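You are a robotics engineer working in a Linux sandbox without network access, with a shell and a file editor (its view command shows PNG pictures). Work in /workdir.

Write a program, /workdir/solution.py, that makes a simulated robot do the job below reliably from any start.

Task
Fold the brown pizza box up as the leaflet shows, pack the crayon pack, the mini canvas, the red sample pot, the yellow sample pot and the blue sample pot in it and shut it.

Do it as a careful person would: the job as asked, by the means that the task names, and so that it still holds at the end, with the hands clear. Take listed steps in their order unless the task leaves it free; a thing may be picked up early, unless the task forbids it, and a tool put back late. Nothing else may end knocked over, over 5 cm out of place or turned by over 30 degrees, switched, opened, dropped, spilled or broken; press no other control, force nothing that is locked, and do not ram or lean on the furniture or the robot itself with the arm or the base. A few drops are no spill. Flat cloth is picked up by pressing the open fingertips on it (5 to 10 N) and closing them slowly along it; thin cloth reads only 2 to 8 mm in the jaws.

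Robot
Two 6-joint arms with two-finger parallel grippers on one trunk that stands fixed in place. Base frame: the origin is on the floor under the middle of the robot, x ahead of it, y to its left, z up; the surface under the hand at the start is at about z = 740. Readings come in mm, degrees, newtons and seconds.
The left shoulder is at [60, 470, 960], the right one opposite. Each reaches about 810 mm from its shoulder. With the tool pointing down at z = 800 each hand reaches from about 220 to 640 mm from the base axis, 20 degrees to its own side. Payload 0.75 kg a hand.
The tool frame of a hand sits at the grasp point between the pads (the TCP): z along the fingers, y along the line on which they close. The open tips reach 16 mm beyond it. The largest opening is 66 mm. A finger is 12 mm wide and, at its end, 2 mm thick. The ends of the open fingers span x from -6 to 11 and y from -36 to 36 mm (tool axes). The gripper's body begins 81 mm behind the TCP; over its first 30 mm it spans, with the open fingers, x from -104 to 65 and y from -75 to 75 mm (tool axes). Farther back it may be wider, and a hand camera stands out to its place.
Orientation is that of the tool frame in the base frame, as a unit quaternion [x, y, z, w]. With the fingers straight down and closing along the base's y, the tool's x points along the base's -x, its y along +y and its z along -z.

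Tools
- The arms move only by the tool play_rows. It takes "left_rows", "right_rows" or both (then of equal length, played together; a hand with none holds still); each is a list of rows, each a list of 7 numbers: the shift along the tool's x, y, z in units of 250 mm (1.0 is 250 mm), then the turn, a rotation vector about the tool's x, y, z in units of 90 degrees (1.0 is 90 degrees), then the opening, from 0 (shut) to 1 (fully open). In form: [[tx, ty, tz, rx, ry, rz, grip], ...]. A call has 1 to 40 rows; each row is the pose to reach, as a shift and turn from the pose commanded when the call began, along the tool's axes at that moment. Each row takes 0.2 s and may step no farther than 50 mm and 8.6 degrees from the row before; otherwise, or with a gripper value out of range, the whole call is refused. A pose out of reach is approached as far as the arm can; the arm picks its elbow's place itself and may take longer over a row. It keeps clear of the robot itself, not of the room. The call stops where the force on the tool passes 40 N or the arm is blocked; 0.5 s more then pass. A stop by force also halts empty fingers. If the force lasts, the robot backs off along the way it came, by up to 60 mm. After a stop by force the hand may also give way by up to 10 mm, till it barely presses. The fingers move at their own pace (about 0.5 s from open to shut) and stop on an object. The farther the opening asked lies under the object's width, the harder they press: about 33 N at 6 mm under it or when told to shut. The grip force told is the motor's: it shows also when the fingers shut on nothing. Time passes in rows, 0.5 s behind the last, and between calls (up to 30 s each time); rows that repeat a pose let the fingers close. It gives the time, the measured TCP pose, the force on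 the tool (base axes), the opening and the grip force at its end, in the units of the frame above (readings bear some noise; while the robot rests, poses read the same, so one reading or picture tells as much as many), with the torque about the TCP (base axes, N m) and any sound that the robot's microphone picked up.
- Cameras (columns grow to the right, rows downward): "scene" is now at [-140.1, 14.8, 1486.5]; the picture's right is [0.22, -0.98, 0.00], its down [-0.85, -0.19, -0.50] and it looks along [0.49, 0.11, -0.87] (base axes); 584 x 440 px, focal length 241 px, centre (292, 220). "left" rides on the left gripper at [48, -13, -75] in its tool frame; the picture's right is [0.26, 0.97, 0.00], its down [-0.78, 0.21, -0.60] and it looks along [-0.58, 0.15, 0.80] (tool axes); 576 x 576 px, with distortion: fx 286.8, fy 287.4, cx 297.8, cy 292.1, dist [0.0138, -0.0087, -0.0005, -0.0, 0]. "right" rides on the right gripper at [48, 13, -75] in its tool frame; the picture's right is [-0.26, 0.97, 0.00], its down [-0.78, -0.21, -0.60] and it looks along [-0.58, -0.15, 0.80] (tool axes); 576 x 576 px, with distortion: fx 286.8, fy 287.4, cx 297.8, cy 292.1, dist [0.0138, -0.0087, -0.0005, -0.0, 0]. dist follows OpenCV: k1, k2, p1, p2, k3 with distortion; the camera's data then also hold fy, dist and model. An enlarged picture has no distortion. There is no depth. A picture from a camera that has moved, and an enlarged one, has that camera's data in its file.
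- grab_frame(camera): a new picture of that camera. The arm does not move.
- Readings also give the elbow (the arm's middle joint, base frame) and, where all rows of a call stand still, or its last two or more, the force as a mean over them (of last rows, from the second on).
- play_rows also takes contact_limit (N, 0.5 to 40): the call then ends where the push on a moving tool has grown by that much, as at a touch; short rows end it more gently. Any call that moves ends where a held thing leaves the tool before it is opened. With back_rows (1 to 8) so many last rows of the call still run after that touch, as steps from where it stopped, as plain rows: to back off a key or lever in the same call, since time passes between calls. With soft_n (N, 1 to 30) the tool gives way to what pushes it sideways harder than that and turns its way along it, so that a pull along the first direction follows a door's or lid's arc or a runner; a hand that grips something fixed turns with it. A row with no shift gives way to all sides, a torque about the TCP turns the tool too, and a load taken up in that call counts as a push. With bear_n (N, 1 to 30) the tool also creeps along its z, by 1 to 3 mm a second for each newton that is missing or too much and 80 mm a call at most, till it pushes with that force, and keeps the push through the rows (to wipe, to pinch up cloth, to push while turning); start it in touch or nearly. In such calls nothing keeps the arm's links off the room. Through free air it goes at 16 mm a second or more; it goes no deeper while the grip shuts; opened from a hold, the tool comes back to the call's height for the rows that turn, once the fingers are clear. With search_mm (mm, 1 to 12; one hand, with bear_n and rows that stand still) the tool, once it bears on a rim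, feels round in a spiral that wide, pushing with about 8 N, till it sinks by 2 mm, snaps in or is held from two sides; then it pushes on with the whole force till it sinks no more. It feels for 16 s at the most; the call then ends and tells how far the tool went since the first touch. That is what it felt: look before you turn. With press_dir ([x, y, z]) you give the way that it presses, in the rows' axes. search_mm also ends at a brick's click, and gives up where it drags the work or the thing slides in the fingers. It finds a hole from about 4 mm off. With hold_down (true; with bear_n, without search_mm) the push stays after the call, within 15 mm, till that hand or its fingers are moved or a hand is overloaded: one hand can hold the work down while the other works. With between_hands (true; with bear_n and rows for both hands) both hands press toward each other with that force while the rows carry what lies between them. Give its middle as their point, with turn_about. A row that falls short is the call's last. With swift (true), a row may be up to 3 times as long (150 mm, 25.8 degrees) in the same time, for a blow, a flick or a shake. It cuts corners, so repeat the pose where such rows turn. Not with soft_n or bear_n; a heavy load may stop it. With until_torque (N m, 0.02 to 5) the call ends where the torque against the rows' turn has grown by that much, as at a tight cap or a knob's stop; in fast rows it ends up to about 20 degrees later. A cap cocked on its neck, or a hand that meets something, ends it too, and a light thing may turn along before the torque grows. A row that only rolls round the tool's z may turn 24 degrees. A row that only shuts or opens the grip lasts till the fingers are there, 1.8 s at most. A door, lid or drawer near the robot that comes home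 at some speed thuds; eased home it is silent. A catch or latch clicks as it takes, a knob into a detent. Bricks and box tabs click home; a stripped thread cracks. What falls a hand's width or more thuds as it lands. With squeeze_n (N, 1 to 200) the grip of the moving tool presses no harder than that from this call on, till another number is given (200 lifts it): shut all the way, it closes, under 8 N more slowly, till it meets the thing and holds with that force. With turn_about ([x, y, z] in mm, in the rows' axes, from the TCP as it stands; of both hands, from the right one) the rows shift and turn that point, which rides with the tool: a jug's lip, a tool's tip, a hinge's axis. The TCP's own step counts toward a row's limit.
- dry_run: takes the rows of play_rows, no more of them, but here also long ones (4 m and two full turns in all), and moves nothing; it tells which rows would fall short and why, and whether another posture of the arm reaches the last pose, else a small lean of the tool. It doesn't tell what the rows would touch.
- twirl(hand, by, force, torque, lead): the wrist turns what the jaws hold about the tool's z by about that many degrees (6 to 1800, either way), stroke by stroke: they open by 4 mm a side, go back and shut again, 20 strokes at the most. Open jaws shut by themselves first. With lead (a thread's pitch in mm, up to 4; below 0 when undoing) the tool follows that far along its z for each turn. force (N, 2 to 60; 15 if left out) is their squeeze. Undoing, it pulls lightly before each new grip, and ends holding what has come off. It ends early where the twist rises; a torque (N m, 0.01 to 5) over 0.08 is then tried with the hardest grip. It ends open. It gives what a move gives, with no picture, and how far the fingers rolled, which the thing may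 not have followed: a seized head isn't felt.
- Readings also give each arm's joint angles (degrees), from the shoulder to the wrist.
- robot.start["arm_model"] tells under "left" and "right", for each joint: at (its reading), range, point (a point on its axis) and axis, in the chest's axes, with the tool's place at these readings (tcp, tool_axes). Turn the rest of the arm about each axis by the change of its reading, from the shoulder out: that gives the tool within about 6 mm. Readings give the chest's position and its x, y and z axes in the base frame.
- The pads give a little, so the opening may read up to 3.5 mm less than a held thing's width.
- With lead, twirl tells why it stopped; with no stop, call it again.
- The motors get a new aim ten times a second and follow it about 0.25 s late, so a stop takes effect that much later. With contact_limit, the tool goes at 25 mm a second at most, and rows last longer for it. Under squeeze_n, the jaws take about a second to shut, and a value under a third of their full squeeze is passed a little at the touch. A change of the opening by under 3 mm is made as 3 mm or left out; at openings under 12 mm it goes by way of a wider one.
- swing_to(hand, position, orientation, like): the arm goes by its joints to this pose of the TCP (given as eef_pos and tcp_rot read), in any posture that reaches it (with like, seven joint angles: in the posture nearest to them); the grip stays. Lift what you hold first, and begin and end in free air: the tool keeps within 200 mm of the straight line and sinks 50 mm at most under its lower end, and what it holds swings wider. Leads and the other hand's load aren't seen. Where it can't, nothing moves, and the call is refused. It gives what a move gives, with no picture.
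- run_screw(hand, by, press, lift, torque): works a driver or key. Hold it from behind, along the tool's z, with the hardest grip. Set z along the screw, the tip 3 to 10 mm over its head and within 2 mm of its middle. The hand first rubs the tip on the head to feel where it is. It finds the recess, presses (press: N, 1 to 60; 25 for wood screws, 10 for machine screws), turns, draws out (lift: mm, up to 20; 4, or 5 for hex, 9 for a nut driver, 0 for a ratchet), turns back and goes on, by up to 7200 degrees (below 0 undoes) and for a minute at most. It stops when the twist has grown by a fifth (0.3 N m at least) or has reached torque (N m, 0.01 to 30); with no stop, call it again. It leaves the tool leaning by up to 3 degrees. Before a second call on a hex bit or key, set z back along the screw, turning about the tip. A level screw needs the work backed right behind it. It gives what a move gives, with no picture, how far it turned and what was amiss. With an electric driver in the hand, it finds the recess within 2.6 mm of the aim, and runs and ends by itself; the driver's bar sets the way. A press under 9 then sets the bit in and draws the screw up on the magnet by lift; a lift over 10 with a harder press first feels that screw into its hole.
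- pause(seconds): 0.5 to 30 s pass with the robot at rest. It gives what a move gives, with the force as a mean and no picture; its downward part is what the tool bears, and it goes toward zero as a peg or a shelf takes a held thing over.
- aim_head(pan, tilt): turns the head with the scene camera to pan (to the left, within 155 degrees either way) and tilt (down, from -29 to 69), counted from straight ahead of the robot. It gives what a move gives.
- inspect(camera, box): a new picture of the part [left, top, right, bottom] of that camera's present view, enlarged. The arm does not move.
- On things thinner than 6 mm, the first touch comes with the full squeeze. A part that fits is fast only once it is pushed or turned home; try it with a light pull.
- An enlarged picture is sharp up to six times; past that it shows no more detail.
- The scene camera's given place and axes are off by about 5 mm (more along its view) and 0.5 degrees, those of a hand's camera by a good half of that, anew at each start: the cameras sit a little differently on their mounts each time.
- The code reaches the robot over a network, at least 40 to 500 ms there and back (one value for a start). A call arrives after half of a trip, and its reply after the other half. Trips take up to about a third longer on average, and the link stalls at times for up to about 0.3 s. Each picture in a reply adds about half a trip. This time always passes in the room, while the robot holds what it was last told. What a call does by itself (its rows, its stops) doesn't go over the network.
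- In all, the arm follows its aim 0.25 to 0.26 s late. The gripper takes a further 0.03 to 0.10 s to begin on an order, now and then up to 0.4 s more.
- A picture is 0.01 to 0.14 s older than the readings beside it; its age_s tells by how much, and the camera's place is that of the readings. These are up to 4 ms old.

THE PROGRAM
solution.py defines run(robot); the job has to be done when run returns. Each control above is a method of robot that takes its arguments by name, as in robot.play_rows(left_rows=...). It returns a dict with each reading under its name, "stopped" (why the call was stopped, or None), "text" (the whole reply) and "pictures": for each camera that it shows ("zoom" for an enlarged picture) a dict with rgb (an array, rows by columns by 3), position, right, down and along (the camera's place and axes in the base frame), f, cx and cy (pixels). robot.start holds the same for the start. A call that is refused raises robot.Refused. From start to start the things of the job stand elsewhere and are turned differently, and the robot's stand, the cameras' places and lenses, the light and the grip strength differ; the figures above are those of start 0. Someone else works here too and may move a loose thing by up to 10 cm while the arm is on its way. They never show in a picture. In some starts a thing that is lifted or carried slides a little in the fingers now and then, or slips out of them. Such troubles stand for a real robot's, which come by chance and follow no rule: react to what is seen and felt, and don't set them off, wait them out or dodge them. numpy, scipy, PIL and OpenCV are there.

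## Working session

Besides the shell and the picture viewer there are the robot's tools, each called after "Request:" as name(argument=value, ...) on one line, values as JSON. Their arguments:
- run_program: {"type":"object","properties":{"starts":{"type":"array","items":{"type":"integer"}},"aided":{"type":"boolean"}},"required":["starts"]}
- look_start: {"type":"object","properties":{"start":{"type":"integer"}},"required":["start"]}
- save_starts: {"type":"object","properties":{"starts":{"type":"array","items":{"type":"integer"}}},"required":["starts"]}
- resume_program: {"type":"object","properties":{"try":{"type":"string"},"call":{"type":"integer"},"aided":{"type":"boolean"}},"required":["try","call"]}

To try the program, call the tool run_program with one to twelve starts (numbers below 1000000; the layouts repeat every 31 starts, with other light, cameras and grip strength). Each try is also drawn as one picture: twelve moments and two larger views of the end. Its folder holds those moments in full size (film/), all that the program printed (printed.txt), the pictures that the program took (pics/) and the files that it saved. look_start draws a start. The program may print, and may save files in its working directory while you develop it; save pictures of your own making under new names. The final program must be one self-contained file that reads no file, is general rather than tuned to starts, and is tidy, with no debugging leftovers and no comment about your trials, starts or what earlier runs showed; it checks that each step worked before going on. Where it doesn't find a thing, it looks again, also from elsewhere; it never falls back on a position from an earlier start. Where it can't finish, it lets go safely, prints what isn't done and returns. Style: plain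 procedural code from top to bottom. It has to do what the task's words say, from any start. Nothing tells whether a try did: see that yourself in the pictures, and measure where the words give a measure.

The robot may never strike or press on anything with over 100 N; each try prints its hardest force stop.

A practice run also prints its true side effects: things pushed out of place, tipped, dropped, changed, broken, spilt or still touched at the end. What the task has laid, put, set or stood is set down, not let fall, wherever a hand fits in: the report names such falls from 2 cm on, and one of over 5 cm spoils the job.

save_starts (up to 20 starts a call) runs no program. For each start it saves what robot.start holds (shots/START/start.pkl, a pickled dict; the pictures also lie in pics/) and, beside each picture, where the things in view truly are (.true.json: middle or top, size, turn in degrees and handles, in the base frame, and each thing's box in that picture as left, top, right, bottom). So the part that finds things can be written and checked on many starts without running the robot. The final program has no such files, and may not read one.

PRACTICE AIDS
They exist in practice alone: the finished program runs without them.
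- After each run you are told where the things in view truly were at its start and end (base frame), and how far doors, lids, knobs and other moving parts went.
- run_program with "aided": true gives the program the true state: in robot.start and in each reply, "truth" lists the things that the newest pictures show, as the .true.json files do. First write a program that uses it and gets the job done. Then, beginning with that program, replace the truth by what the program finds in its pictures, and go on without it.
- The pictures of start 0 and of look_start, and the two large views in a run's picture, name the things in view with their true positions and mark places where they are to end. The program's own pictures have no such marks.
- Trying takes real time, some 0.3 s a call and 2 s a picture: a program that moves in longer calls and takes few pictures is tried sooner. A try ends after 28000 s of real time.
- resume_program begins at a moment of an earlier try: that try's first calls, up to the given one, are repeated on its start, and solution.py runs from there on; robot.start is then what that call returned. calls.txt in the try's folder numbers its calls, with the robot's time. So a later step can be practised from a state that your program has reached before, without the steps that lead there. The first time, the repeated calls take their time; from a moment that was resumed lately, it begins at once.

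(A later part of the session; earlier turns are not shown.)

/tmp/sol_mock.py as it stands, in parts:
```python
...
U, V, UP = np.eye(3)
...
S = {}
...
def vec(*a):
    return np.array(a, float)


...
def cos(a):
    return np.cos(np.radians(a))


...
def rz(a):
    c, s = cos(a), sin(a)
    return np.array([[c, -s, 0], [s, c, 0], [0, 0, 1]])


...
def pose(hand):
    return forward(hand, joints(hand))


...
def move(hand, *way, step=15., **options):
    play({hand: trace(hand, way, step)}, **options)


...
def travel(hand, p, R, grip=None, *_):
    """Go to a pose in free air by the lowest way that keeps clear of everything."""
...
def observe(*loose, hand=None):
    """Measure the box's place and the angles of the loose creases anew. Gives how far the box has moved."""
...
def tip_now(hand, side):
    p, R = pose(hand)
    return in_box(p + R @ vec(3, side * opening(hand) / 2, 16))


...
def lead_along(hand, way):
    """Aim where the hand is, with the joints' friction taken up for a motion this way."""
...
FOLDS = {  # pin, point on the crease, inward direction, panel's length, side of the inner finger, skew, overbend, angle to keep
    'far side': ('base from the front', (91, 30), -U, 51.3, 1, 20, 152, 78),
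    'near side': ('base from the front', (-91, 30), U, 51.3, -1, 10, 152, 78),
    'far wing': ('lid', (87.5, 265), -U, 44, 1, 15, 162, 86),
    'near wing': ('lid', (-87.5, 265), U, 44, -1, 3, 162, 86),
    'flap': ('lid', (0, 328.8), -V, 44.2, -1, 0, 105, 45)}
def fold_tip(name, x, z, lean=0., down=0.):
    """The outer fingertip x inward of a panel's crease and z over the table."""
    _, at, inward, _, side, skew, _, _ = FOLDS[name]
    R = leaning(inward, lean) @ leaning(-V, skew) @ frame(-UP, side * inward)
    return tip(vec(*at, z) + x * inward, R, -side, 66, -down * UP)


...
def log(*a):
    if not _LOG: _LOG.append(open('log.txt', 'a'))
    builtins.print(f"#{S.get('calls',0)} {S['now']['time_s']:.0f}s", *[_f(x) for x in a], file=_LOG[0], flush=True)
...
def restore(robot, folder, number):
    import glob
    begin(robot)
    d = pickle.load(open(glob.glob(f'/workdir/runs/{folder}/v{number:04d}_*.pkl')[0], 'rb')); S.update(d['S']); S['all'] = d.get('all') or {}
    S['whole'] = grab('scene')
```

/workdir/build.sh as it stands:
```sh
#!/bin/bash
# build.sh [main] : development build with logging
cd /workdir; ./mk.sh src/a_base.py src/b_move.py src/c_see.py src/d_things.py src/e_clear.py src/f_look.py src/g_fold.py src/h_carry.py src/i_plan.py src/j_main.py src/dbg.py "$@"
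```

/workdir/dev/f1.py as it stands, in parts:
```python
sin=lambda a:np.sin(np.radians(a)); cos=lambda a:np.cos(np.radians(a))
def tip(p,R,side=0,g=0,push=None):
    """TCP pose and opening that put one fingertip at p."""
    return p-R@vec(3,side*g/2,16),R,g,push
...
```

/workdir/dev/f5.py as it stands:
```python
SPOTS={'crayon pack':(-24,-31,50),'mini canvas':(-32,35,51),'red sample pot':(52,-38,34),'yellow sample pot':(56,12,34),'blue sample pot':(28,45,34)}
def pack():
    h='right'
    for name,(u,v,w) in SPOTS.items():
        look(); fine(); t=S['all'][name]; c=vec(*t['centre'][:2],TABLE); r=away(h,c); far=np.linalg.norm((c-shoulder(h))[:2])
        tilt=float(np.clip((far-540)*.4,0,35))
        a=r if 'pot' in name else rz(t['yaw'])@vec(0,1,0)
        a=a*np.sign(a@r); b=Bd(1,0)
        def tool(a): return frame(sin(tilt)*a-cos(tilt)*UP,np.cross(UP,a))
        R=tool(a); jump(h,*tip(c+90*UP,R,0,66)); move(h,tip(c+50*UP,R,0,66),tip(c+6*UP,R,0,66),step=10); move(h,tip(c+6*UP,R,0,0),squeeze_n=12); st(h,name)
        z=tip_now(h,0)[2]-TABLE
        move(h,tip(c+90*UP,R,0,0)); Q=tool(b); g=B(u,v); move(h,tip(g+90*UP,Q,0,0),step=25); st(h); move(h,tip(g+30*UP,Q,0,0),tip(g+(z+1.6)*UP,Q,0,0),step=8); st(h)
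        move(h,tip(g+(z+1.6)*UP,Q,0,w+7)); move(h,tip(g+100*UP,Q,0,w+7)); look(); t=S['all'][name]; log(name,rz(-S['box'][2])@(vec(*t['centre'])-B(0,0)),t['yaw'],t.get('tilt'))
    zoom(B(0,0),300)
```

```bash
cd /workdir; cat src/h_carry.py src/i_plan.py
```

```text
# ---------------------------------------------------------------- handling the things

SPOTS = {'crayon pack': (-27, -36), 'mini canvas': (-34, 38),
         'red sample pot': (52, -42), 'yellow sample pot': (54, 8), 'blue sample pot': (30, 50)}
TILTS = (0, 12, 24, 34, 44)
ALL_ROUND = np.arange(0, 360, 15)


def grasp_pose(place, R, height=0., gap=None):
    """The pose whose pads are about a thing at this place, or so much higher."""
    return vec(place[0], place[1], TABLE + 10 + height) - R @ vec(3, 0, 11), R, gap


def room_at(hand, place, R, height, gap, tree):
    """How clear the hand is there and above it; below zero where it cannot go."""
    least = 15.
    for rise in (0, 25, 65):
        p = grasp_pose(place, R, height + rise)[0]
        q = inverse(hand, p, R)
        if reach_left(hand, p, R) < 0 or joint_room(q) < 8 or q[4] < 10:
            return -1.
        points = arm_points(hand, q, gap)
        least = min(least, clearance(points, tree, 15), off_deck(points).min() - 5, points[2 * len(FINGER_SKIN):, 2].min() - TABLE)
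    return least


def best_axes(hand, place, yaws, tilt, height, gap, tree, least=5.):
    """The tool axes with this tilt that have the most room at a place, or None."""
    best = -np.inf, None
    for yaw in yaws:
        R = rz(yaw) @ frame(-UP, U) @ ry(-tilt)
        room = room_at(hand, place, R, height, gap, tree)
        if room >= least:
            merit = room - 0.03 * abs(inverse(hand, *grasp_pose(place, R, height)[:2])[5])
            best = max(best, (merit, R), key=lambda pair: pair[0])
    return best[1]


def grasp_axes(hand, name, place, tilt, play_room, tree, least=5.):
    yaws = ALL_ROUND if is_round(name) else (place[2], place[2] + 180)
    return best_axes(hand, place, yaws, tilt, 0, THINGS[name]['size'][0] + play_room, tree, least)


def plan_carry(name, places):
    """The hand, its axes for taking and for setting down, and the first of the places that it can serve."""
    for hand in HANDS[::-1]:
        tree = obstacles(hand, name)
        takes = [(tilt, grasp_axes(hand, name, S['things'][name], tilt, 13, tree)) for tilt in TILTS]
        takes = [(tilt, take) for tilt, take in takes if take is not None]
        for place in places(hand)[:40] if takes else ():
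            for tilt, take in takes:
                put = grasp_axes(hand, name, place, tilt, 8, tree, 3)
                if put is not None:
                    return hand, take, put, place


def outline_of(name, place):
    points = thing_points(name, place)
    return points[points[:, 2] < TABLE + 1]


def fingers_at(name, place):
    """The room that the fingers take beside a thing, up to the height of the box's walls."""
    width = 10 if is_round(name) else THINGS[name]['size'][0] / 2
    return block((-width - 24, width + 24), (-22, 0, 22), (0,)) @ rz(place[2]).T + [place[0], place[1], TABLE]


def gap_to_others(name, place):
    points = outline_of(name, place)
    return min([distance_to(other, at, points).min() for other, at in S['things'].items() if other != name] + [99.])


def is_packed(name):
    return name in S['things'] and 'inner' in S['box'] and abs(in_box(outline_of(name, S['things'][name]))[:, :2]).max() < 82


def refresh_things():
    """Bring the places of the things on the table up to date, as far as the scene camera shows them."""
    seek([name for name in THINGS if name not in S['things']])
    names = [name for name in THINGS if not is_packed(name)]
    if names:
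        view = enlarge([vec(*S['things'][name][:2], TABLE) for name in names], 130)
        for name in names:
            others = [pair for pair in S['things'].items() if pair[0] != name]
            for within in (20, 130):
                place = spot(view, name, S['things'][name], within, 0, others)
                if place is not None:
                    S['things'][name] = place
                    break


def look_again(hand, name):
    """Look at a thing from the hand over it. Gives how far it is from where it was thought to be."""
    before = S['things'][name]
    view, others = grab(hand), [pair for pair in S['things'].items() if pair[0] != name]
    for within in (20, 130):
        place = spot(view, name, before, within, CARD * is_packed(name), others)
        if place is not None:
            S['things'][name] = place
            break
    else:
        seek([name])
        return 99.
    turned = 0 if is_round(name) else wrap(2 * (place[2] - before[2])) / 2
    S['things'][name][2] = before[2] + turned
    return max(norm(place[:2] - before[:2]), abs(turned))


def set_down(hand, name, place, R, floor):
    width = THINGS[name]['size'][0]
    move(hand, grasp_pose(place, R, floor + 15), step=12)
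    move(hand, grasp_pose(place, R, floor - 0.5), step=5)
    st(hand, 'put')
    S['load'], S['things'][name] = None, vec(*place)
    move(hand, grasp_pose(place, R, floor - 0.5, width + 8))
    move(hand, grasp_pose(place, R, 25), step=10, rest=False)
    move(hand, grasp_pose(place, R, 65))


def carry(name, places, floor=0., over=25.):
    """Take a thing and set it down at the first of the places that can be served. Gives False if none can."""
    width = THINGS[name]['size'][0]
    for hand in HANDS:
        lift_off(hand)
    for _ in range(4):
        plan = plan_carry(name, places)
        if plan is None:
            return False
        hand, take, put, place = plan
        before = S['things'][name]
        park(HANDS[hand == 'left'])
        travel(hand, *grasp_pose(before, take, 65 if is_packed(name) else 45, 66))
        if look_again(hand, name) < 8:
            break
    else:
        raise Hitch('the %s is not where it is looked for' % name)
    here = S['things'][name]
    take = rz(here[2] - before[2]) @ take
    move(hand, grasp_pose(here, take, 25, width + 13))
    move(hand, grasp_pose(here, take, 0, width + 13), step=6)
    height = pose(hand)[0][2] - grasp_pose(here, take)[0][2]
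    if height < 5:
        move(hand, grasp_pose(here, take, 0, 0), squeeze_n=12)
    log('take', name, hand, 'height', height, 'width', opening(hand), 'tilt', np.degrees(np.arccos(-take[2, 2])), 'to', place)
    if abs(opening(hand) - width) > 5:
        del S['things'][name]
        raise Hitch('the %s is not in the fingers' % name)
    p, R = pose(hand)
    rise = 65 if is_packed(name) else 25
    S['load'] = (thing_points(name, S['things'].pop(name)) - p) @ R
    try:
        move(hand, grasp_pose(here, take, rise), step=10)
        travel(hand, *grasp_pose(place, put, over))
    except Hitch:
        if abs(opening(hand) - width) < 5:
            travel(hand, *grasp_pose(here, take, rise))
            set_down(hand, name, here, take, height)
        raise
    if abs(opening(hand) - width) > 5:
        raise Hitch('the %s has slipped from the fingers' % name)
    set_down(hand, name, place, put, floor + height)
    look_again(hand, name)
    return True


def on_table(points, margin):
    near, right = S['table']
    return (points[:, 0].min() > near + margin and points[:, 1].min() > right + margin and off_leaflet(points).min() > margin
            and points[:, 0].max() < S['leaflet'][0] + LEAFLET['size'][0] - margin)


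def free_places(name, hand, now, later):
    """Places on the table that are out of the way now, and first those that stay so and are handy."""
    grid = block(np.arange(250, 700, 12), np.arange(S['table'][1] + 30, 650, 12), (TABLE,))
    far = norm((grid - shoulder(hand))[:, :2], axis=1)
    half = THINGS[name]['size'][0] / 2
    cost = norm(grid[:, :2] - S['things'][name][:2], axis=1) + 3 * np.maximum(far - 540, 0) + 4 * np.clip(half + 70 - later(grid), 0, 70)
    cost[(far < 250) | (far > 665) | (now(grid) < half + 12)] = np.inf
    found = []
    for i in np.argsort(cost)[:np.isfinite(cost).sum()]:
        for extra in (0,) if is_round(name) else (0, -35, 35):
            place = vec(*grid[i, :2], heading(grid[i] - shoulder(hand)) - 90 + extra)
            points = outline_of(name, place)
            if on_table(points, 12) and gap_to_others(name, place) > 22 and now(points).min() > 12:
                found.append((cost[i] + abs(extra) + 300 * (later(points, fingers_at(name, place)).min() < 12), place))
        if len(found) > 80:
            break
    return [place for _, place in sorted(found, key=lambda pair: pair[0])]


def slide(name):
    """Press on a thing that cannot be gripped where it is, and draw it to where it can."""
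    here, top = S['things'][name], THINGS[name]['size'][2] - 5
    shifts = block(np.arange(-150, 151, 15), np.arange(-150, 151, 15), (0,))
    for hand in HANDS[::-1]:
        tree = obstacles(hand, name)
        axes = [R for R in (best_axes(hand, here, ALL_ROUND, tilt, top, 0, tree, 8) for tilt in TILTS) if R is not None]
        for shift in sorted(shifts, key=norm)[1:] if axes else ():
            goal, beyond = here + shift, here + shift + 15 * unit(shift)
            if (on_table(outline_of(name, beyond), 3) and room_at(hand, beyond, axes[0], top, 0, tree) > 5
                    and all(clearance(thing_points(name, here + t * (beyond - here)), tree) > 5 for t in np.linspace(0.15, 1, 6))
                    and all(any(grasp_axes(hand, name, at, tilt, 13, tree) is not None for tilt in TILTS[:4]) for at in (goal, beyond))):
                park(HANDS[hand == 'left'])
                travel(hand, *grasp_pose(here, axes[0], top + 35, 66))
                if look_again(hand, name) < 8:
                    here, push = S['things'][name], -6 * UP
                    move(hand, grasp_pose(here, axes[0], top + 10, 0), grasp_pose(here, axes[0], top - 1, 0) + (push,), step=6, squeeze_n=200)
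                    move(hand, grasp_pose(beyond, axes[0], top - 1, 0) + (push + 2 * unit(shift),), step=6)
                    S['things'][name] = beyond
                    move(hand, grasp_pose(beyond, axes[0], top + 5), grasp_pose(beyond, axes[0], top + 35, 66), step=10)
                    look_again(hand, name)
                return True
    return False


def can_grip(name):
    return any(grasp_axes(hand, name, S['things'][name], tilt, 13, obstacles(hand, name)) is not None for hand in HANDS[::-1] for tilt in TILTS)


def move_aside(name, now, later):
    return carry(name, lambda hand: free_places(name, hand, now, later)) if can_grip(name) else slide(name)


def places_in_box(name):
    """Free places on the box's floor, the thing's own spot first."""
    spots = block(np.arange(-60, 61, 6), np.arange(-60, 61, 6), (0,))
    spots = [vec(*SPOTS[name], 0)] + sorted(spots, key=lambda at: norm(at[:2] - SPOTS[name]))[:25 if not is_round(name) else None]
    places = [vec(*at_box(at)[:2], S['box']['yaw'] + 90) for at in spots]
    return [place for place in places if abs(in_box(outline_of(name, place))[:, :2]).max() < 75 and gap_to_others(name, place) > 5]


# ---------------------------------------------------------------- where the box should lie for each step

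STEPS = ('far side', 'near side', *EARS, 'tongue', 'front', 'roll', 'far wing', 'near wing', 'flap', 'back', 'pack', 'lid')
PLACES = np.arange(280, 501, 5.), np.arange(-80, 201, 5.), np.arange(-16, 17, 4.)
MOVE_COST, COST_PER = 1.5, vec(0.004, 0.004, 0.02)


def box_place():
    return vec(*[S['box'][k] for k in POSE])


def ways_of(step):
    """The poses of each hand that bound the reach and the room that a step takes."""
    def pinned(name):
        return {PINS[name][0]: pin_way(name)}
    if step in FOLDS:
        out = -FOLDS[step][3] - 3.5
        return dict(pinned(FOLDS[step][0]), left=[fold_tip(step, *mark) for mark in ((out, 70, 6), (out, -1, 6), (35, 12), (-30, 110))])
    if step in EARS:
        return dict(pinned(EAR_PIN[EARS[step][1]]), **{HANDS[EARS[step][1] < 0]: ear_way(step)})
    if step == 'tongue':
        return dict(pinned('front of the base'), right=tongue_way())
    if step in ('front', 'roll'):
        return dict(pinned('base from the back'), right=wall_way() if step == 'front' else roll_way() + ridge_way())
    if step == 'back':
        return dict(right=front_grip_way(), left=[wing_grip(0, 50, 80), wing_grip(0, 50), wing_grip(70, 0), behind(-300, 20)])
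    if step == 'pack':
        return dict(right=[tip((*SPOTS[name], 70), leaning(V + U * 0.7, 16 * is_round(name)) @ frame(-UP, V), 0, 50) for name in SPOTS])
    return dict(right=backstop_way() + [raised(cage(23, 214, 27), 60)] + tuck_way(), left=[behind(-300, 50), under_lid(86), on_lid(67, 85)])


def card_before(step):
    """The card's panels in the box's frame as they stand when a step begins."""
    done = STEPS[:STEPS.index(step)]
    box = {name: 90. for name in done + ('top', 'inner') * ('roll' in done) if name in PANELS}
    box.update({name: 40. for name in ('front', 'back') if name in done[-2:] and 'roll' not in done[-1:]})
    return [shape - TABLE * UP for shape in card_shapes(dict(box, x=0., y=0., yaw=0.))]


def footprint(shapes):
    """The distance from the shapes, on a grid in the box's frame with 2 mm cells."""
    mask = np.ones((500, 500), np.uint8)
    for shape in shapes:
        cv2.fillConvexPoly(mask, cv2.convexHull(np.round(shape[:, 1::-1] / 2 + 250).astype(np.int32)), 0)
    return 2 * cv2.distanceTransform(mask, cv2.DIST_L2, 5)


@functools.lru_cache(None)
def demands_of(step):
    """What a step takes, in the box's frame: the places of the wrists, of the hands and of the card, the points
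    that need the table under them, and the footprints of the card and of all that comes low over the table."""
    ways, card = ways_of(step), card_before(step)
    wrists = []
    for hand, way in ways.items():
        for p, R, _, *push in way:
            wrist = p - HAND * R[:, 2]
            wrists.append((hand, in_box(wrist), norm(wrist - shoulder(hand)) + reach_left(hand, p, R, -push[0][2] if push else 0)))
    hands = [in_box(hand_points(*point[:3])) for way in ways.values() for point in way]
    low = [points[points[:, 2] < 26] for points in hands if points[:, 2].min() < 26]
    hands = np.concatenate(hands)
    bearing = np.r_[hands[hands[:, 2] < 3], block((-60, 60), (-92 if step in ('roll', 'back', 'lid') else -45, 60), (0,))]
    return dict(wrists=wrists, hands=hands, card=np.concatenate(card), bearing=bearing, sliding=footprint(card), working=footprint(card + low))


def margins(step, places):
    """How much a step has to spare, in reach and in room, with the box at each of these places."""
    need, facing, result = demands_of(step), rz(S['leaflet'][2])[:, 0], np.zeros(len(places))
    for yaw in np.unique(places[:, 2]):
        Q, at = rz(yaw), places[places[:, 2] == yaw] * [1, 1, 0] + TABLE * UP
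        spare = [reach - norm(at + Q @ wrist - shoulder(hand), axis=1) for hand, wrist, reach in need['wrists']]
        solid = np.r_[need['hands'], need['card']] @ Q.T
        solid = solid[solid[:, 2] < LEAFLET['size'][2]]
        spare.append((vec(*S['leaflet'][:2], TABLE) - at) @ facing - (solid @ facing - LEAFLET['lean'] * solid[:, 2]).max() - 5)
        spare.append(at[:, 0] + (need['hands'][need['hands'][:, 2] < DECK[1] - TABLE + 10] @ Q[0]).min() - DECK[0])
        spare += [at[:, k] + (need['bearing'] @ Q[k]).min() - S['table'][k] - 4 for k in (0, 1)]
        result[places[:, 2] == yaw] = np.min(spare, 0)
    return result


def joints_allow(step):
    return all(joint_room(inverse(hand, p, R)) > 4 for hand, way in ways_of(step).items() for p, R, *_ in way)


def distance_from(distances, places, points):
    """How far each point lies from a footprint, for each of the box's places."""
    x, y = points[:, 0] - places[:, :1], points[:, 1] - places[:, 1:2]
    c, s = cos(places[:, 2:]), sin(places[:, 2:])
    u, v = np.clip(np.round([c * x + s * y, c * y - s * x]) // 2 + 250, 0, 499).astype(int)
    return distances[u, v]


def plan_places(step):
    """The box's place for this step and for each later one, with as few and as short moves as may be."""
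    places = np.r_[[box_place()], block(*PLACES)]
    steps, to_go, onward = STEPS[STEPS.index(step):], [], 0.
    loose = np.reshape([at for name, at in S['things'].items() if not is_packed(name)], (-1, 3))

    def cost_of_move(start):
        return MOVE_COST + abs(places - start) @ COST_PER
    for later in steps[::-1]:
        spare = margins(later, places)
        cost = np.where(spare < 0, 4 - spare, 0) + 0.005 * np.clip(12 - spare, 0, 12) ** 2 + 0.0005 * (places[:, 2] + 6) ** 2
        cost[0] = (4 - spare[0]) * (spare[0] < 0) + 9 * (not joints_allow(later))
        cost += 0.15 * (distance_from(demands_of(later)['working'], places, loose) < 30).sum(1)
        cost += 0.01 * np.maximum(0, S['table'][1] + 70 - places[:, 1] - demands_of(later)['card'][:, 1].min())
        to_go.insert(0, cost + onward)
        moved = to_go[0][1:].reshape([len(axis) for axis in PLACES])
        for axis, rate in zip(PLACES, COST_PER):
            moved = (moved[..., None] + rate * abs(axis[:, None] - axis)[:, None, None]).min(0)
        onward = np.minimum(to_go[0], np.r_[(to_go[0] + cost_of_move(places[0])).min(), MOVE_COST + moved.ravel()])
    chosen, at = [], 0
    for costs in to_go:
        moved = costs + cost_of_move(places[at])
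        at = at if costs[at] <= moved.min() else moved.argmin()
        chosen.append(places[at])
    log('plan', step, box_place(), *[(s, p, round(margins(s, p[None])[0])) for s, p, o in zip(steps, chosen, [box_place()] + chosen) if (p != o).any()], 'least', round(min(margins(s, p[None])[0] for s, p in zip(steps, chosen))))
    return list(zip(steps, chosen))


def room_left_by(plan):
    """A function that gives how far points lie from where the box will slide and the fingers will work on it.
    Points for the fingers that are to take a thing count only against the box as it will stand for packing."""
    areas, before = [], box_place()
    for step, place in plan:
        areas.append((demands_of(step)['working'], place[None]))
        if (place != before).any():
            areas.append((demands_of(step)['sliding'], np.linspace(before, place, 12)))
        before = place

    def room(points, fingers=None):
        result = np.min([distance_from(distances, places, points).min(0) for distances, places in areas], 0)
        if fingers is not None:
            result = np.minimum(result, distance_from(demands_of('pack')['sliding'], before[None], fingers).min() + 6)
        return result
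    return room


def clear_away(plan):
    """Move the things that are in the way of the plan's first step aside."""
    now, later = room_left_by(plan[:1]), room_left_by(plan)
    last_move = (plan[0][1] != box_place()).any() and all((place == plan[0][1]).all() for _, place in plan)
    hemmed_in = [name for name, at in S['things'].items() if last_move and not is_packed(name)
                 and later(outline_of(name, at), fingers_at(name, at)).min() <= 6]
    for _ in range(12):
        names = [name for name in THINGS if not is_packed(name) and now(outline_of(name, S['things'][name])).min() < 6]
        hemmed_in = [name for name in hemmed_in if name not in names]
        if not names:
            for name in hemmed_in:
                move_aside(name, now, later)
            return
        others = sorted((name for name in THINGS if name not in names and not is_packed(name)),
                        key=lambda name: norm(S['things'][name][:2] - S['things'][names[0]][:2]))
        if not any(move_aside(name, now, later) for name in names + others[:1]):
            break
    raise Hitch('things stay in the way of the box')


def drag(goal):
    """Slide the box to a place under the fingertips of both hands, or of the one that reaches it."""
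    start = box_place()
    if angle_of('back') > 9:
        spots = dict(right=(-20,), left=())
    else:
        spots = dict(right=(-15,) if angle_of('front') > 3 else (-60, -175), left=sorted((230, 170, 120), key=lambda v: abs(norm(at_box((0, v, 0)) - shoulder('left')) - 520)))

    def on_card(v, place):
        return rz(place[2]) @ vec(0, v, 0) + [place[0], place[1], TABLE]
    holds, nothing = {}, cKDTree([[0, 0, 0]])
    for hand in HANDS:
        park(hand)
    for hand in HANDS[::-1]:
        tree = obstacles(hand)
        for v, tilt in [(v, tilt) for v in spots[hand] for tilt in TILTS[:4]]:
            yaws = [yaw for yaw in ALL_ROUND if room_at(hand, on_card(v, goal), rz(yaw) @ frame(-UP, U) @ ry(-tilt), -4, 0, nothing) > 8]
            R = best_axes(hand, on_card(v, start), yaws, tilt, -4, 0, tree, 10)
            if R is not None:
                holds[hand] = v, R
                travel(hand, *grasp_pose(on_card(v, start), R, 65, 0))
                break
    if not holds:
        raise Hitch('neither hand can slide the box')
    check_unmoved()
    start = box_place()
    packed = {name: in_box(vec(*S['things'][name][:2], TABLE)) for name in THINGS if is_packed(name)}
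    play({hand: trace(hand, [grasp_pose(on_card(v, start), R, z, 0) + (-f * UP,) for z, f in ((8, 0), (-4, 0), (-4, 6))], 8)
          for hand, (v, R) in holds.items()}, squeeze_n=200)
    level = {hand: np.clip(tip_now(hand, 0)[2] - 5, -7, 3) for hand in holds}
    for _ in range(7):
        here, under = box_place(), {hand: tip_now(hand, 0) for hand in holds}
        rest = (goal - here) * [1, 1, len(holds) - 1]
        if abs(rest * [1, 1, 2.5]).max() < 3.5 or any(norm(under[hand][:2] - [0, holds[hand][0]]) > 30 for hand in holds):
            break
        path = np.linspace(here, here + rest / max(1, abs(rest / [70, 70, 10]).max()), 10)
        for place in path[1:]:
            place[0] -= max(0, 5 - off_leaflet(np.concatenate(card_shapes(dict(S['box'], **dict(zip(POSE, place)))))).min())
        tracks = {}
        for hand, (_, R) in holds.items():
            tips = [rz(place[2]) @ under[hand] + [place[0], place[1], 0] for place in path]
            tracks[hand] = trace(hand, [grasp_pose(b + R @ vec(0, 0, -5), R, level[hand], 0) + (3 * unit(b - a + 1e-6) - 8 * UP,) for a, b in zip(tips, tips[1:])])
        play(tracks)
        S['box'].update(zip(POSE, path[-1]))
        observe()
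    play({hand: trace(hand, [raised(pose(hand) + (0,), z) for z in (2, 70)], 12) for hand in holds})
    observe()
    log('dragged', list(holds), start, goal, box_place())
    for name, at in packed.items():
        S['things'][name] = vec(*at_box(at)[:2], S['things'][name][2] + S['box']['yaw'] - start[2])


def make_room(step):
    """Have the box where the step can be done, with nothing in the way."""
    for _ in range(3):
        refresh_things()
        plan = plan_places(step)
        clear_away(plan)
        if (plan[0][1] == box_place()).all():
            return
        drag(plan[0][1])
```

```bash
cd /workdir; cat src/j_main.py src/dbg.py; cat dev/r.py lg.sh tr.sh mk.sh sub.py; ls runs | tail -20; ls dev
```

```text
# ---------------------------------------------------------------- the job

def pack_one():
    """Pack the next thing that can be packed, or else bring one to hand. Gives whether all are in."""
    observe()
    refresh_things()
    names = [name for name in THINGS if not is_packed(name)]
    if names and not any(carry(name, lambda hand: places_in_box(name), CARD, 66) for name in names):
        room = room_left_by([('lid', box_place())])
        if not any(move_aside(name, room, room) for name in names):
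            raise Hitch('the %s cannot be gripped' % names[0])
    return all(is_packed(name) for name in THINGS)


def let_go():
    S['load'] = None
    for hand in HANDS:
        try:
            lift_off(hand)
        except Hitch:
            pass


def insist(step, what, action, *args, tries=5):
    """Do a step till its action reports that it is done."""
    for _ in range(tries):
        try:
            make_room(step)
            log('STEP', step)
            if action(*args):
                return
        except Hitch as hitch:
            log('HITCH', step, hitch)
            let_go()
            observe()
    raise GiveUp(what)


def get_ready():
    for hand in HANDS:
        S['aim'][hand] = inverse(hand, *PARK[hand])
        settle(hand)
    for attempt in range(3):
        try:
            return calibrate()
        except Hitch as hitch:
            log('HITCH', hitch)
            for hand in HANDS:
                park(hand)
    raise GiveUp('the cameras do not agree on where the box lies')


def run(robot):
    begin(robot)
    hook('', robot.start)
    try:
        get_ready()
        for name in ('far side', 'near side'):
            insist(name, 'the %s does not stand' % name, fold, name)
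        for name in EARS:
            insist(name, 'the %s is not folded in' % name, fold_ear, name)
        insist('tongue', 'the front wall does not come up', lift_tongue)
        insist('front', 'the front wall does not stand', raise_front)
        insist('roll', 'the front wall is not locked', roll_front)
        for name in ('far wing', 'near wing', 'flap'):
            insist(name, 'the lid\'s %s does not stand' % name, fold, name)
        insist('back', 'the back wall does not come up', raise_back)
        insist('pack', 'not all things are packed', pack_one, tries=16)
        insist('lid', 'the lid does not stay shut', shut_lid)
        for hand in HANDS:
            park(hand)
        observe('lid')
        log('DONE')
    except (GiveUp, Hitch) as trouble:
        log('GAVE UP', trouble)
        let_go()
        print('Not done:', trouble)


import pickle, builtins, time, inspect
np.set_printoptions(precision=1, suppress=True, linewidth=250)
_LOG = []
def _f(x):
    if isinstance(x, dict): return '{' + ' '.join(f'{k}={_f(v)}' for k, v in x.items()) + '}'
    if isinstance(x, (tuple, list)): return '(' + ' '.join(str(_f(v)) for v in x) + ')'
    if isinstance(x, float): return round(float(x), 2 if abs(x) < 2 else 1)
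    if isinstance(x, np.ndarray): return '[' + ' '.join(f'{v:.1f}' for v in x.ravel()) + ']'
    return x
def log(*a):
    if not _LOG: _LOG.append(open('log.txt', 'a'))
    builtins.print(f"#{S.get('calls',0)} {S['now']['time_s']:.0f}s", *[_f(x) for x in a], file=_LOG[0], flush=True)
TRUE = {'front': 'front wall', 'top': 'wall top', 'inner': 'inner wall', 'back': 'back wall', 'lid': 'lid', 'flap': 'lid flap'}
for _e, _t in (('near', 'left'), ('far', 'right')):
    TRUE.update({_e + ' side': _t + ' side', _e + ' front ear': _t + ' front ear', _e + ' back ear': _t + ' back ear', _e + ' wing': _t + ' lid wing'})
def hook(name, r):
    S['calls'] = S.get('calls', 0) + 1
    if r.get('truth'):
        S['truth'] = {t['name'].replace('brown pizza box', 'box'): t for t in r['truth']}
        S.setdefault('all', {}).update(S['truth'])
    if r.get('truth') and name:
        T = S['all']; last = S.setdefault('last', {}); now = {n: T['box ' + t]['now'] for n, t in TRUE.items() if 'box ' + t in T}
        if 'box' in T: now.update(x=T['box']['centre'][0], y=T['box']['centre'][1], yaw=T['box']['yaw'], tilt=T['box'].get('tilt', 0), z=T['box']['centre'][2])
        ch = {k: v for k, v in now.items() if abs(v - last.get(k, v)) > (2 if k in TRUE else 0.9)}
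        last.update({k: v for k, v in now.items() if k in ch or k not in last})
        fr = [f for f in inspect.stack(0)[2:8] if f.function not in ('play', 'move', 'call', 'settle', 'grab', 'enlarge')]
        if ch or name == 'play_rows':
            builtins.print(f"#{S['calls']} {name[:4]} {fr[0].function if fr else ''}", _f(ch), file=open('trace.txt', 'a'))
    if r.get('stopped'): log('  STOP', r['stopped'][:110])
    for l in r.get('text', '').split('\n'):
        if any(w in l for w in ('sound', 'heard', 'out of reach', 'click', 'thud', 'kept', 'short')): log('  >>', l[:200])
    for c, pic in (r.get('pictures') or {}).items():
        if name:
            pic = dict(pic, rgb=cv2.imencode('.jpg', np.asarray(pic['rgb'], np.uint8), [1, 96])[1])
            pickle.dump(dict(pic=pic, r={k: v for k, v in S['now'].items() if k not in ('pictures', 'truth')}, truth=S.get('truth'), all=S.get('all'),
                             S={k: v for k, v in S.items() if k not in ('robot', 'now', 'whole', 'truth', 'all')}), open(f"v{S['calls']:04d}_{c}.pkl", 'wb'))
def st(h, tag=''):
    p, R = pose(h); a, A = aim(h); r = S['now']
    log(' ', tag, h[0], 'err', p - a, 'tipz', p[2] + 16 * R[2, 2] - TABLE, 'F', np.array(r[h + '_ft_force']), 'g', r[h + '_grip_width'])
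def note(before, box, loose, share, stray):
    T = S.get('all', {}); b = T.get('box'); true = lambda n: T.get('box ' + TRUE[n], {}).get('now')
    log('  see', vec(box['x'], box['y'], box['yaw']), 'share', share, 'stray' * bool(stray), b and vec(box['x'] - b['centre'][0], box['y'] - b['centre'][1], box['yaw'] - b['yaw']),
        {n: (float(box.get(n, 0)), true(n)) for n in TRUE if n in loose or true(n) is not None and abs(true(n) - box.get(n, 0)) > 5})

_play = play
def play(tracks, *a, **k):
    try: _play(tracks, *a, **k)
    finally:
        Q = rz(S.get('box', {}).get('yaw', 0))
        builtins.print('      ', *[f"{h[0]} tip {_f(in_box(pose(h)[0] + 16 * pose(h)[1][:, 2])) if 'box' in S else ''} err {_f((pose(h)[0] + 16 * pose(h)[1][:, 2] - aim(h)[0] - 16 * aim(h)[1][:, 2]) @ Q)} F {_f(np.array(S['now'][h + '_ft_force']) @ Q)} g {opening(h)}" for h in tracks], file=open('trace.txt', 'a'))
def restore(robot, folder, number):
    import glob
    begin(robot)
    d = pickle.load(open(glob.glob(f'/workdir/runs/{folder}/v{number:04d}_*.pkl')[0], 'rb')); S.update(d['S']); S['all'] = d.get('all') or {}
    S['whole'] = grab('scene')
def run(robot):
    restore(robot, '072_start1', 112)
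    name='far back ear'; hand='left'
    way = ear_way(name)
    travel(hand, *way[0])
    for point in way[1:11]:
        move(hand, point, step=8); enlarge([at_box((60,100,40))],110)
#!/bin/bash
# lg.sh run from to : log
d=$(ls -d /workdir/runs/$1* | head -1); awk -v a=${2:-0} -v b=${3:-99999} '{n=substr($1,2)+0} n>=a&&n<=b' $d/log.txt | grep -v "spot scene\| view \|leaflet 0" | sed 's/  */ /g; s/\.0\b//g; s/front ear/fe/g; s/back ear/be/g; s/ [fn][a-z]* [fb]e=(-\?0 -[0-9.]*)//g; s/{[fn][a-z]* [fb]e=(-\?0 -[0-9.]*)/{/; s/ {}//; s/ share//' | grep -v "${X:-XXXX}" | cut -c1-${W:-200}
#!/bin/bash
# tr.sh run from to : trace
d=$(ls -d /workdir/runs/$1* | head -1); awk -v a=${2:-0} -v b=${3:-99999} '/^#/{n=substr($1,2)+0; if(line!="")print line; line=""; on=(n>=a&&n<=b)} on{line=line $0} END{print line}' $d/trace.txt | sed 's/  */ /g; s/ play / /; s/{} //; s/\.0\b//g; s/front ear/fe/g; s/back ear/be/g'
#!/bin/bash
cd /workdir; cat "$@" > solution.py; python3 -c "import ast;ast.parse(open('/workdir/solution.py').read())"
def sub(p,*pairs):
    p='/workdir/src/'+p; s=open(p).read()
    for a,b in zip(pairs[::2],pairs[1::2]):
        assert a in s,(p,a); s=s.replace(a,b)
    open(p,'w').write(s)
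def between(p,a,b,new):
    p='/workdir/src/'+p; s=open(p).read(); i=s.index(a); j=s.index(b,i+1) if b else len(s)
    open(p,'w').write(s[:i]+new+s[j:])
064_start1
065_start1
066_start1
067_start1
068_start1
069_start1
070_start1
070_start16
070_start26
070_start28
071_start1
072_start1
073_start1
074_start1
074_start15
074_start4
074_start8
075_start1
075_start15
075_start4
a_base.py
b_move.py
c_see.py
cal.pkl
d_cal.py
dbg.py
dbg2.py
dims.py
dry.py
e1.py
e10.py
e11.py
e12.py
e13.py
e14.py
e15.py
e16.py
e17.py
e18.py
e19.py
e2.py
e20.py
e21.py
e22.py
e23.py
e24.py
e25.py
e26.py
e3.py
e30.py
e31.py
e4.py
e5.py
e6.py
e7.py
e8.py
e9.py
e_things.py
f1.py
f2.py
f3.py
f4.py
f5.py
f6.py
flat.py
kin.py
layouts.pkl
lib0.py
p1.py
p2.py
p3.py
p4.py
p5.py
poses.npy
r.py
rect.py
sets.pkl
t1.py
t2.py
t3.py
t4.py
t5.py
t6.py
t7.py
t8.py
tl.py
v1.py
v10.py
v11.py
v12.py
v13.py
v14.py
v2.py
v3.py
v4.py
v5.py
v6.py
v7.py
v8.py
v9.py
```

```bash
cd /workdir; for r in 072_start1 074_start1 074_start15 074_start4 074_start8; do echo == $r; grep -n "lift_by_edge" -A1 runs/$r/trace.txt | sed 's/  */ /g' | paste - - | grep -E "side=" | cut -c1-210 | head -12; done; grep -n "def " dev/f6.py dev/f5.py dev/f1.py | head -60
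```

```text
== 072_start1
== 074_start1
76- l tip [107.6 35.7 4.3] err [-0.2 0.1 0.0] F [11.5 0.1 2.5] g 66.0	77:#72 play lift_by_edge:1243 {far side=7.9 x=369.0 y=62.0} 
97:#87 play lift_by_edge:1243 {far side=50.5 yaw=-3.0} 	98- l tip [91.2 35.4 37.8] err [-2.8 0.4 -2.9] F [4.1 -0.6 -1.5] g 66.0
== 074_start15
144:#114 play lift_by_edge:1243 {far side=12.5 x=378.0} 	145- l tip [83.8 35.2 33.5] err [-8.3 -0.2 -6.0] F [2.0 -0.9 -0.5] g 65.7
163- l tip [108.0 33.3 3.8] err [-0.4 0.0 0.0] F [11.0 1.2 5.6] g 66.1	164:#129 play lift_by_edge:1243 {far side=53.6} 
261:#196 play lift_by_edge:1243 {near side=4.4 x=391.0 yaw=4.0} 	262- l tip [-88.7 38.5 38.9] err [5.0 3.0 -1.2] F [0.4 1.1 0.0] g 66.1
280- l tip [-108.0 36.1 4.0] err [0.5 0.1 0.0] F [-7.9 -1.4 2.8] g 66.1	281:#211 play lift_by_edge:1243 {near side=45.5 x=392.0} 
== 074_start4
49:#53 play lift_by_edge:1243 {far side=8.0 x=374.0 y=116.0} 	50- l tip [88.4 32.3 31.8] err [-6.3 -1.3 -7.7] F [2.9 -1.7 -0.6] g 65.9
68- l tip [108.8 33.2 3.6] err [-0.4 0.3 -0.1] F [11.0 0.3 3.2] g 65.9	69:#68 play lift_by_edge:1243 {far side=48.9 x=372.0} 
== 074_start8
129:#105 play lift_by_edge:1243 {far side=2.1 x=409.0 y=75.0 yaw=-2.0} 	130- l tip [85.5 34.1 34.1] err [-8.1 -2.4 -7.3] F [1.6 -0.7 -0.6] g 65.7
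150- l tip [108.2 33.1 5.4] err [-0.2 0.2 0.0] F [9.9 -0.9 1.4] g 66.0	151:#121 play lift_by_edge:1243 {far side=45.0 x=406.0} 
dev/f6.py:1:def lid_up():
dev/f6.py:6:    def held(a,g,up=0): 
dev/f6.py:12:    def at(x,z,t,f=None): return tip(H+x*n+z*UP,turn(ax*-t)@R0,0,0,f)
dev/f6.py:13:    def back(a): return at(-205*cos(a)-5*sin(a),205*sin(a)-5*cos(a),48)
dev/f6.py:14:    def lid(a,s,t=48): return at(s*sin(a)-3*cos(a),53+s*cos(a)+3*sin(a),t)
dev/f6.py:23:def tuck():
dev/f6.py:25:    def cage(phi,s,d,t,up=0,f=None,g=66):
dev/f6.py:29:    def left(x,z,t=48): return tip(H+x*n+z*UP,turn(ax*-t)@frame(-UP,-m))
dev/f5.py:2:def pack():
dev/f5.py:9:        def tool(a): return frame(sin(tilt)*a-cos(tilt)*UP,np.cross(UP,a))
dev/f1.py:2:def tip(p,R,side=0,g=0,push=None):
dev/f1.py:5:def away(h,p): return unit((p-shoulder(h))*[1,1,0])
dev/f1.py:6:def pin(h,c,tilt=30,force=18,toward=None):
dev/f1.py:10:def unpin(h):
dev/f1.py:12:def drag(h,goal,at=(0,30)):
dev/f1.py:16:def plough(h,H,n,L,s,lean=8,top=155,N=5,skew=0):
dev/f1.py:18:    def at(x,z,f=None): return tip(H+x*n+z*UP,R,-s,66,f)
dev/f1.py:19:    def arc(a,r,f=None): return at(-r*cos(a),r*sin(a),f)
dev/f1.py:27:def insist(h,point,most=14,times=3):
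dev/f1.py:33:def over(h,H,n,s,skew,top=152):
dev/f1.py:35:    def at(x,z,f=None): return tip(H+x*n+z*UP,R,-s,66,f)
dev/f1.py:39:def ear(h,su,sv,s,skew=22,end=22):
dev/f1.py:42:    def outer(x,y,g,z=13): return tip(O+x*a+y*b+z*UP,R,-s,g)
dev/f1.py:43:    def inner(x,y,g,z=13): return tip(O+x*a+y*b+z*UP,R,s,g)grep: runs/072_start1/trace.txt: No such file or directory
```

```bash
cd /workdir; ./lg.sh 075_start1 40 140 | head -50; ./tr.sh 075_start1 60 100 | cut -c1-200; cat runs/075_start1/calls.txt | sed -n 55,80p | cut -c1-120
```

```text
#41 106s calibrated 0.32 0.92 {x=381.5 y=63 yaw=-7.5} {left=[-0.8 -0.1 0.3 0.1 0.4 0.7] right=[2.1 0.3 -0.6 -3.5 -2.2 -1.6]} {scene=[0.1 -1 -0.8 -1.8 -0.6 5.4] left=[-0.4 0.1 0 -0.5 -0.4 5.3] right=[-
#42 106s room (224.6 -328) [640.4 92 0]
#44 106s plan far side [381.5 63 -7.5] (far wing [380 -60 -8] 11) least 7
#44 106s STEP far side
#46 121s see [381.4 63 -7.5] 0.92 [1.4 4 0.5]
#47 126s pin r err [1.8 0.3 2.6] tipz 1.64 F [4 3.4 27.5] g 0
#48 126s see [382.2 64.1 -7.5] 0.93 [2.2 4.1 0.5]
#52 135s feel far side [-2 1.4] [0.2 1.3] [0.8 1.5]
#57 143s feel far side [-4.3 1.8] [2.5 1.3] [3.2 1.5]
#66 161s see [377.8 64.4 -6] 0.92 [1.8 4.4 1] {far side=(0 0)}
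#67 161s plan far side [377.8 64.4 -6] (far wing [375 -55 -4] 13) least 2
#67 161s STEP far side
#68 161s see [377.5 64.3 -6] 0.91 [1.5 4.3 1]
#72 174s feel far side [-2.3 1.4] [-0.9 1.4] [-0.6 1.4]
#79 184s feel far side [-1.4 1.4] [1.9 1.5] [3.2 1.1] [4.5 1.2] [5.7 1.3]
#88 201s see [372.4 65.4 -3.3] 0.93 [3.4 4.4 0.7] {far side=(0 0)}
#89 201s plan far side [372.4 65.4 -3.3] (near side [390 55 -4] 13) (far wing [375 -55 -4] 13) least 13
#89 201s STEP far side
#90 201s see [371.3 65.3 -3.4] 0.92 [2.3 4.3 0.6]
#95 216s feel far side [-1.9 1.5] [-0.7 1.4] [0.7 1.3] [1.5 1.3]
#100 224s feel far side [-1.8 1] [2.8 1.3] [3.3 1.4]
#109 241s see [368.2 65.9 -1.6] 0.96 [2.2 3.9 1.4] {far side=(1.61 0)}
#110 241s plan far side [368.2 65.9 -1.6] (near side [390 55 -4] 13) (far wing [375 -55 -4] 13) least 13
#110 241s STEP far side
#111 241s see [367.6 65.9 -1.7] 0.97 [1.6 3.9 1.3]
#114 253s feel far side [-2 1.5] [-1.1 1.5]
#119 261s feel far side [-3.6 1.2] [0.7 1.1] [1.6 1.3]
#128 278s see [366.3 66.4 -0.3] 0.9 [3.3 4.4 0.7] {far side=(0 0)}
#129 278s plan far side [366.3 66.4 -0.3] (near side [390 55 -4] 13) (far wing [375 -55 -4] 13) least 13
#129 278s STEP far side
#130 278s see [365.1 66.1 -0.4] 0.93 [2.1 4.1 0.6]
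#135 293s feel far side [-2.6 1.2] [-1.2 1.2] [0.2 1.1] [0.6 1.4]
#140 301s feel far side [-2.8 1.2] [1 1.3] [2 1.5]
#60 steer l tip [20.4 33.9 16.6] err [-1.4 1.1 -2.7] F [1.6 -1 0] g 66
#61 steer l tip [21.3 33.8 16.7] err [-0.5 1 -2.6] F [-1.4 0.5 -1.2] g 66
#62 steer l tip [21.2 32.7 17.5] err [-0.6 -0.1 -1.8] F [0.2 0.6 -1.3] g 66
#64 fold l tip [84.6 33.2 112] err [-0.1 0.3 3] F [0.4 0.5 -0.2] g 66
#69 travel l tip [113.7 32.9 75.8] err [0.8 0.1 3.4] F [-5.4 3.8 -0.1] g 66
#70 lift_by_edge l tip [112.1 33.3 3.9] err [-0.7 0.5 2.5] F [-8.7 4.5 6.1] g 65.1
#71 lift_by_edge l tip [110.3 33 4.2] err [-1.9 -0.4 0.2] F [1.9 3.1 2] g 66
#72 lift_by_edge {x=375} l tip [110.1 33.2 4] err [-0.2 0.2 -0.1] F [8.5 -0.6 3.6] g 66
#73 lift_by_edge {far side=12.7 x=373 y=61 yaw=-6} l tip [105.9 35.6 15.7] err [-2.1 2.4 -2.4] F [12.4 -2.4 -1.9] g 66
#74 fold {far side=0} l tip [114.2 32.8 17.9] err [-1.2 0 1.5] F [2.1 0 -0.5] g 66
#75 lift_by_edge l tip [111 33.9 3.7] err [-1.9 1.1 2.3] F [-6.2 1.8 1.2] g 65.7
#76 lift_by_edge l tip [107.5 33.3 3.8] err [-3.4 -0.6 0.1] F [7.8 1 4.4] g 66
#77 lift_by_edge {x=372 yaw=-5} l tip [106.2 33.7 3.5] err [-1.4 0.4 -0.4] F [10.3 -1.2 4.8] g 66
#78 lift_by_edge {x=371} l tip [104.9 34.3 3.5] err [-1.3 0.5 0.1] F [5.3 3.1 3] g 66
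#79 lift_by_edge {x=370} l tip [103.8 34.9 3.5] err [-1.1 0.7 0] F [8.7 -0.8 5.6] g 66
#80 lift_by_edge {x=369 yaw=-4} l tip [81 32.4 32.6] err [-7.7 -2.6 -7.3] F [4 -2.3 0] g 66
#81 fold l tip [18.2 34.4 16.9] err [-2.9 1.6 -2] F [0.8 -1.6 -0.4] g 66
#82 steer l tip [18.2 34.5 16.9] err [-2.9 1.7 -2] F [0.8 -1.8 -0.4] g 66
#83 steer l tip [19 34.8 17] err [-2.1 2 -1.9] F [-0 0.2 -2] g 66
#84 steer l tip [19.8 33.9 17.8] err [-1.2 1.1 -1.1] F [-0.8 1.8 -0.8] g 66
#86 fold l tip [84.3 33.9 109.4] err [0.3 1.1 0.4] F [0.1 1 -0.9] g 66
#91 travel l tip [113.5 33.2 75.6] err [0.7 0.4 3.2] F [0.4 0.8 0.2] g 66
#92 lift_by_edge l tip [111.6 34.1 3.9] err [-1.3 1.3 2.5] F [-1.8 1.8 5.7] g 65.4
#93 lift_by_edge l tip [110 34.9 3.7] err [-1.5 0.8 -0.2] F [11.2 -0.3 4.3] g 66
#94 lift_by_edge {x=368 y=62} l tip [108.7 35.9 3.5] err [-1.4 1 -0.2] F [10.8 1.6 3.3] g 66
#95 lift_by_edge {yaw=-3} l tip [107.9 36.8 3.4] err [-0.7 0.9 -0.1] F [13.4 -1.9 6] g 66
#96 lift_by_edge {far side=14.1 x=366} l tip [104.5 38.7 16.1] err [-1.4 1.9 -1.5] F [8 0.4 -0.6] g 66
#97 fold {far side=0} l tip [115.4 33.4 17.3] err [0.1 0.6 0.9] F [2.1 -1.6 -0.1] g 66
#98 lift_by_edge l tip [111.5 32.6 3.3] err [-1.4 -0.2 1.9] F [-0.9 1 6.4] g 65.4
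#99 lift_by_edge l tip [106.6 31.7 3.8] err [-5 -0.9 0.5] F [-0.1 4.8 5.9] g 66
#100 lift_by_edge l tip [106.2 31.8 3.8] err [-0.4 0.1 -0] F [7.8 0.3 4.9] g 66

55 141.7 s play_rows
56 142.9 s play_rows
57 146.7 s play_rows
58 150.5 s play_rows
59 151.7 s play_rows
60 152.9 s play_rows
61 154.1 s play_rows
62 156.7 s pause
63 160.7 s play_rows
64 160.8 s inspect
65 160.9 s grab_frame
66 162.4 s inspect
67 166.2 s inspect
68 168.4 s play_rows
69 171.0 s play_rows
70 172.4 s play_rows
71 173.6 s play_rows
72 175.8 s play_rows
73 177.1 s play_rows
74 178.7 s play_rows
75 180.1 s play_rows
76 181.3 s play_rows
77 182.5 s play_rows
78 183.7 s play_rows
79 187.5 s play_rows
80 191.1 s play_rows
```

```bash
cd /workdir; sed -n 1,38p dev/f1.py; cat > dev/r.py <<'EOF'
def run(robot):
    restore(robot, '075_start1', 48)
    name='far side'
    _, at, inward, length, side, _, _, _ = FOLDS[name]
    travel('left', *fold_tip(name, -length - 3.5, 70, 6))
    for lean, skew, N, down in ((6,20,6,3),(0,20,6,3),(-4,20,6,3),(2,10,6,3),(2,20,6,8),(2,20,4,3),(2,20,9,3),(12,20,6,3),(2,3,6,3)):
        FOLDS[name] = FOLDS[name][:5] + (skew,) + FOLDS[name][6:]
        Q = rz(S['box']['yaw'])
        try:
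            move('left', *[fold_tip(name, -length - 3.5, z, lean, d) for z, d in ((12, 0), (4, 0), (-1, down))], step=10)
            felt = [tip_now('left', -side)]
            for _ in range(4):
                lead_along('left', Q @ inward)
                move('left', pose('left') + (66, Q @ ((N+1) * inward - (down+1) * UP)), step=3)
                felt.append(tip_now('left', -side))
                if (felt[-1] - felt[-2]) @ inward < 0.6: break
            lead_along('left', Q @ inward)
            R = Q.T @ pose('left')[1]
            way = [tip(felt[-1] + length * ((1 - cos(a)) * inward + sin(a) * UP), R, -side, 66, N * (cos(a) * inward - sin(a) * UP) + 1.5 * UP) for a in (5, 14)]
            move('left', *way, step=12)
            out=[]
            for k in range(6):
                a = S['all']['box right side']['now']; t = tip_now('left', -side) - felt[-1]
                out.append(vec(S['now']['time_s'] % 100, a, t[2] - length * sin(a), t @ inward))
                if a < 1: break
                move('left', way[-1], rest=False)
            log('VAR', lean, skew, N, down, 'felt', [round((f - vec(*at, 0)) @ inward + length, 1) for f in felt], felt[-1][2], *out)
            move('left', fold_tip(name, -length - 8, 18, 6))
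            observe()
        except Hitch as h:
            log('HITCH', h)
EOF
./build.sh dev/r.py
```

```text
sin=lambda a:np.sin(np.radians(a)); cos=lambda a:np.cos(np.radians(a))
def tip(p,R,side=0,g=0,push=None):
    """TCP pose and opening that put one fingertip at p."""
    return p-R@vec(3,side*g/2,16),R,g,push
def away(h,p): return unit((p-shoulder(h))*[1,1,0])
def pin(h,c,tilt=30,force=18,toward=None):
    r=away(h,c) if toward is None else toward
    R=frame(sin(tilt)*r-cos(tilt)*UP,r*(1 if h=='right' else -1))
    jump(h,*tip(c+70*UP,R)); move(h,tip(c+12*UP,R),tip(c-1*UP,R),tip(c-1*UP,R,push=-force*UP),step=8,squeeze_n=200); st(h,'pin')
def unpin(h):
    p,R=pose(h); move(h,(p+2*UP,R),(p+70*UP,R),step=12)
def drag(h,goal,at=(0,30)):
    c=B(*at); pin(h,c,0,12); p,R=aim(h)
    d=vec(goal[0]-S['box'][0],goal[1]-S['box'][1],0)
    move(h,(p+d*1.04,R,0,-12*UP+4*unit(d)),step=8); unpin(h); look()
def plough(h,H,n,L,s,lean=8,top=155,N=5,skew=0):
    R=turn(np.cross(UP,n)*-lean)@frame(-UP*cos(skew)+Bd(0,-1)*sin(skew),s*n)
    def at(x,z,f=None): return tip(H+x*n+z*UP,R,-s,66,f)
    def arc(a,r,f=None): return at(-r*cos(a),r*sin(a),f)
    jump(h,*at(-L-8,40)); move(h,at(-L-8,10),at(-L-8,-2,-2*UP),step=6); st(h,'down')
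    move(h,at(-L,-2,-2*UP+n),at(-L+2,-2,-2*UP+N*n),step=3); st(h,'edge'); ang()
    for a in(10,25,45):
        move(h,arc(a,L-2,N*(cos(a)*n-sin(a)*UP)),step=4); st(h,f'arc{a}'); ang()
    for x,z in((-20,36),(0,36),(18,30),(30,20),(-36*cos(top),36*sin(top)+2)):
        move(h,at(x,z),step=6); st(h,f'{x,z}'); ang()
    move(h,at(18,30),at(-20,40),at(-25,65),step=10); look()
def insist(h,point,most=14,times=3):
    """Lean on until the hand has got to the point."""
    p,R,g=point[:3]; extra=np.zeros(3)
    for k in range(times):
        extra=extra+p-pose(h)[0]; extra*=min(1,most/max(1e-6,np.linalg.norm(extra)))
        move(h,(p+extra,R,g),step=4)
def over(h,H,n,s,skew,top=152):
    R=frame(-UP*cos(skew)+Bd(0,-1)*sin(skew),s*n)
    def at(x,z,f=None): return tip(H+x*n+z*UP,R,-s,66,f)
    jump(h,*at(-28,80)); move(h,at(-28,38),at(0,36),at(18,30),at(-34*cos(top),34*sin(top)+1),step=8)
    insist(h,at(-34*cos(top),34*sin(top)+1)); st(h); ang('over')
    move(h,at(18,30),at(-20,38),at(-20,80),step=12); ang('rest')
```

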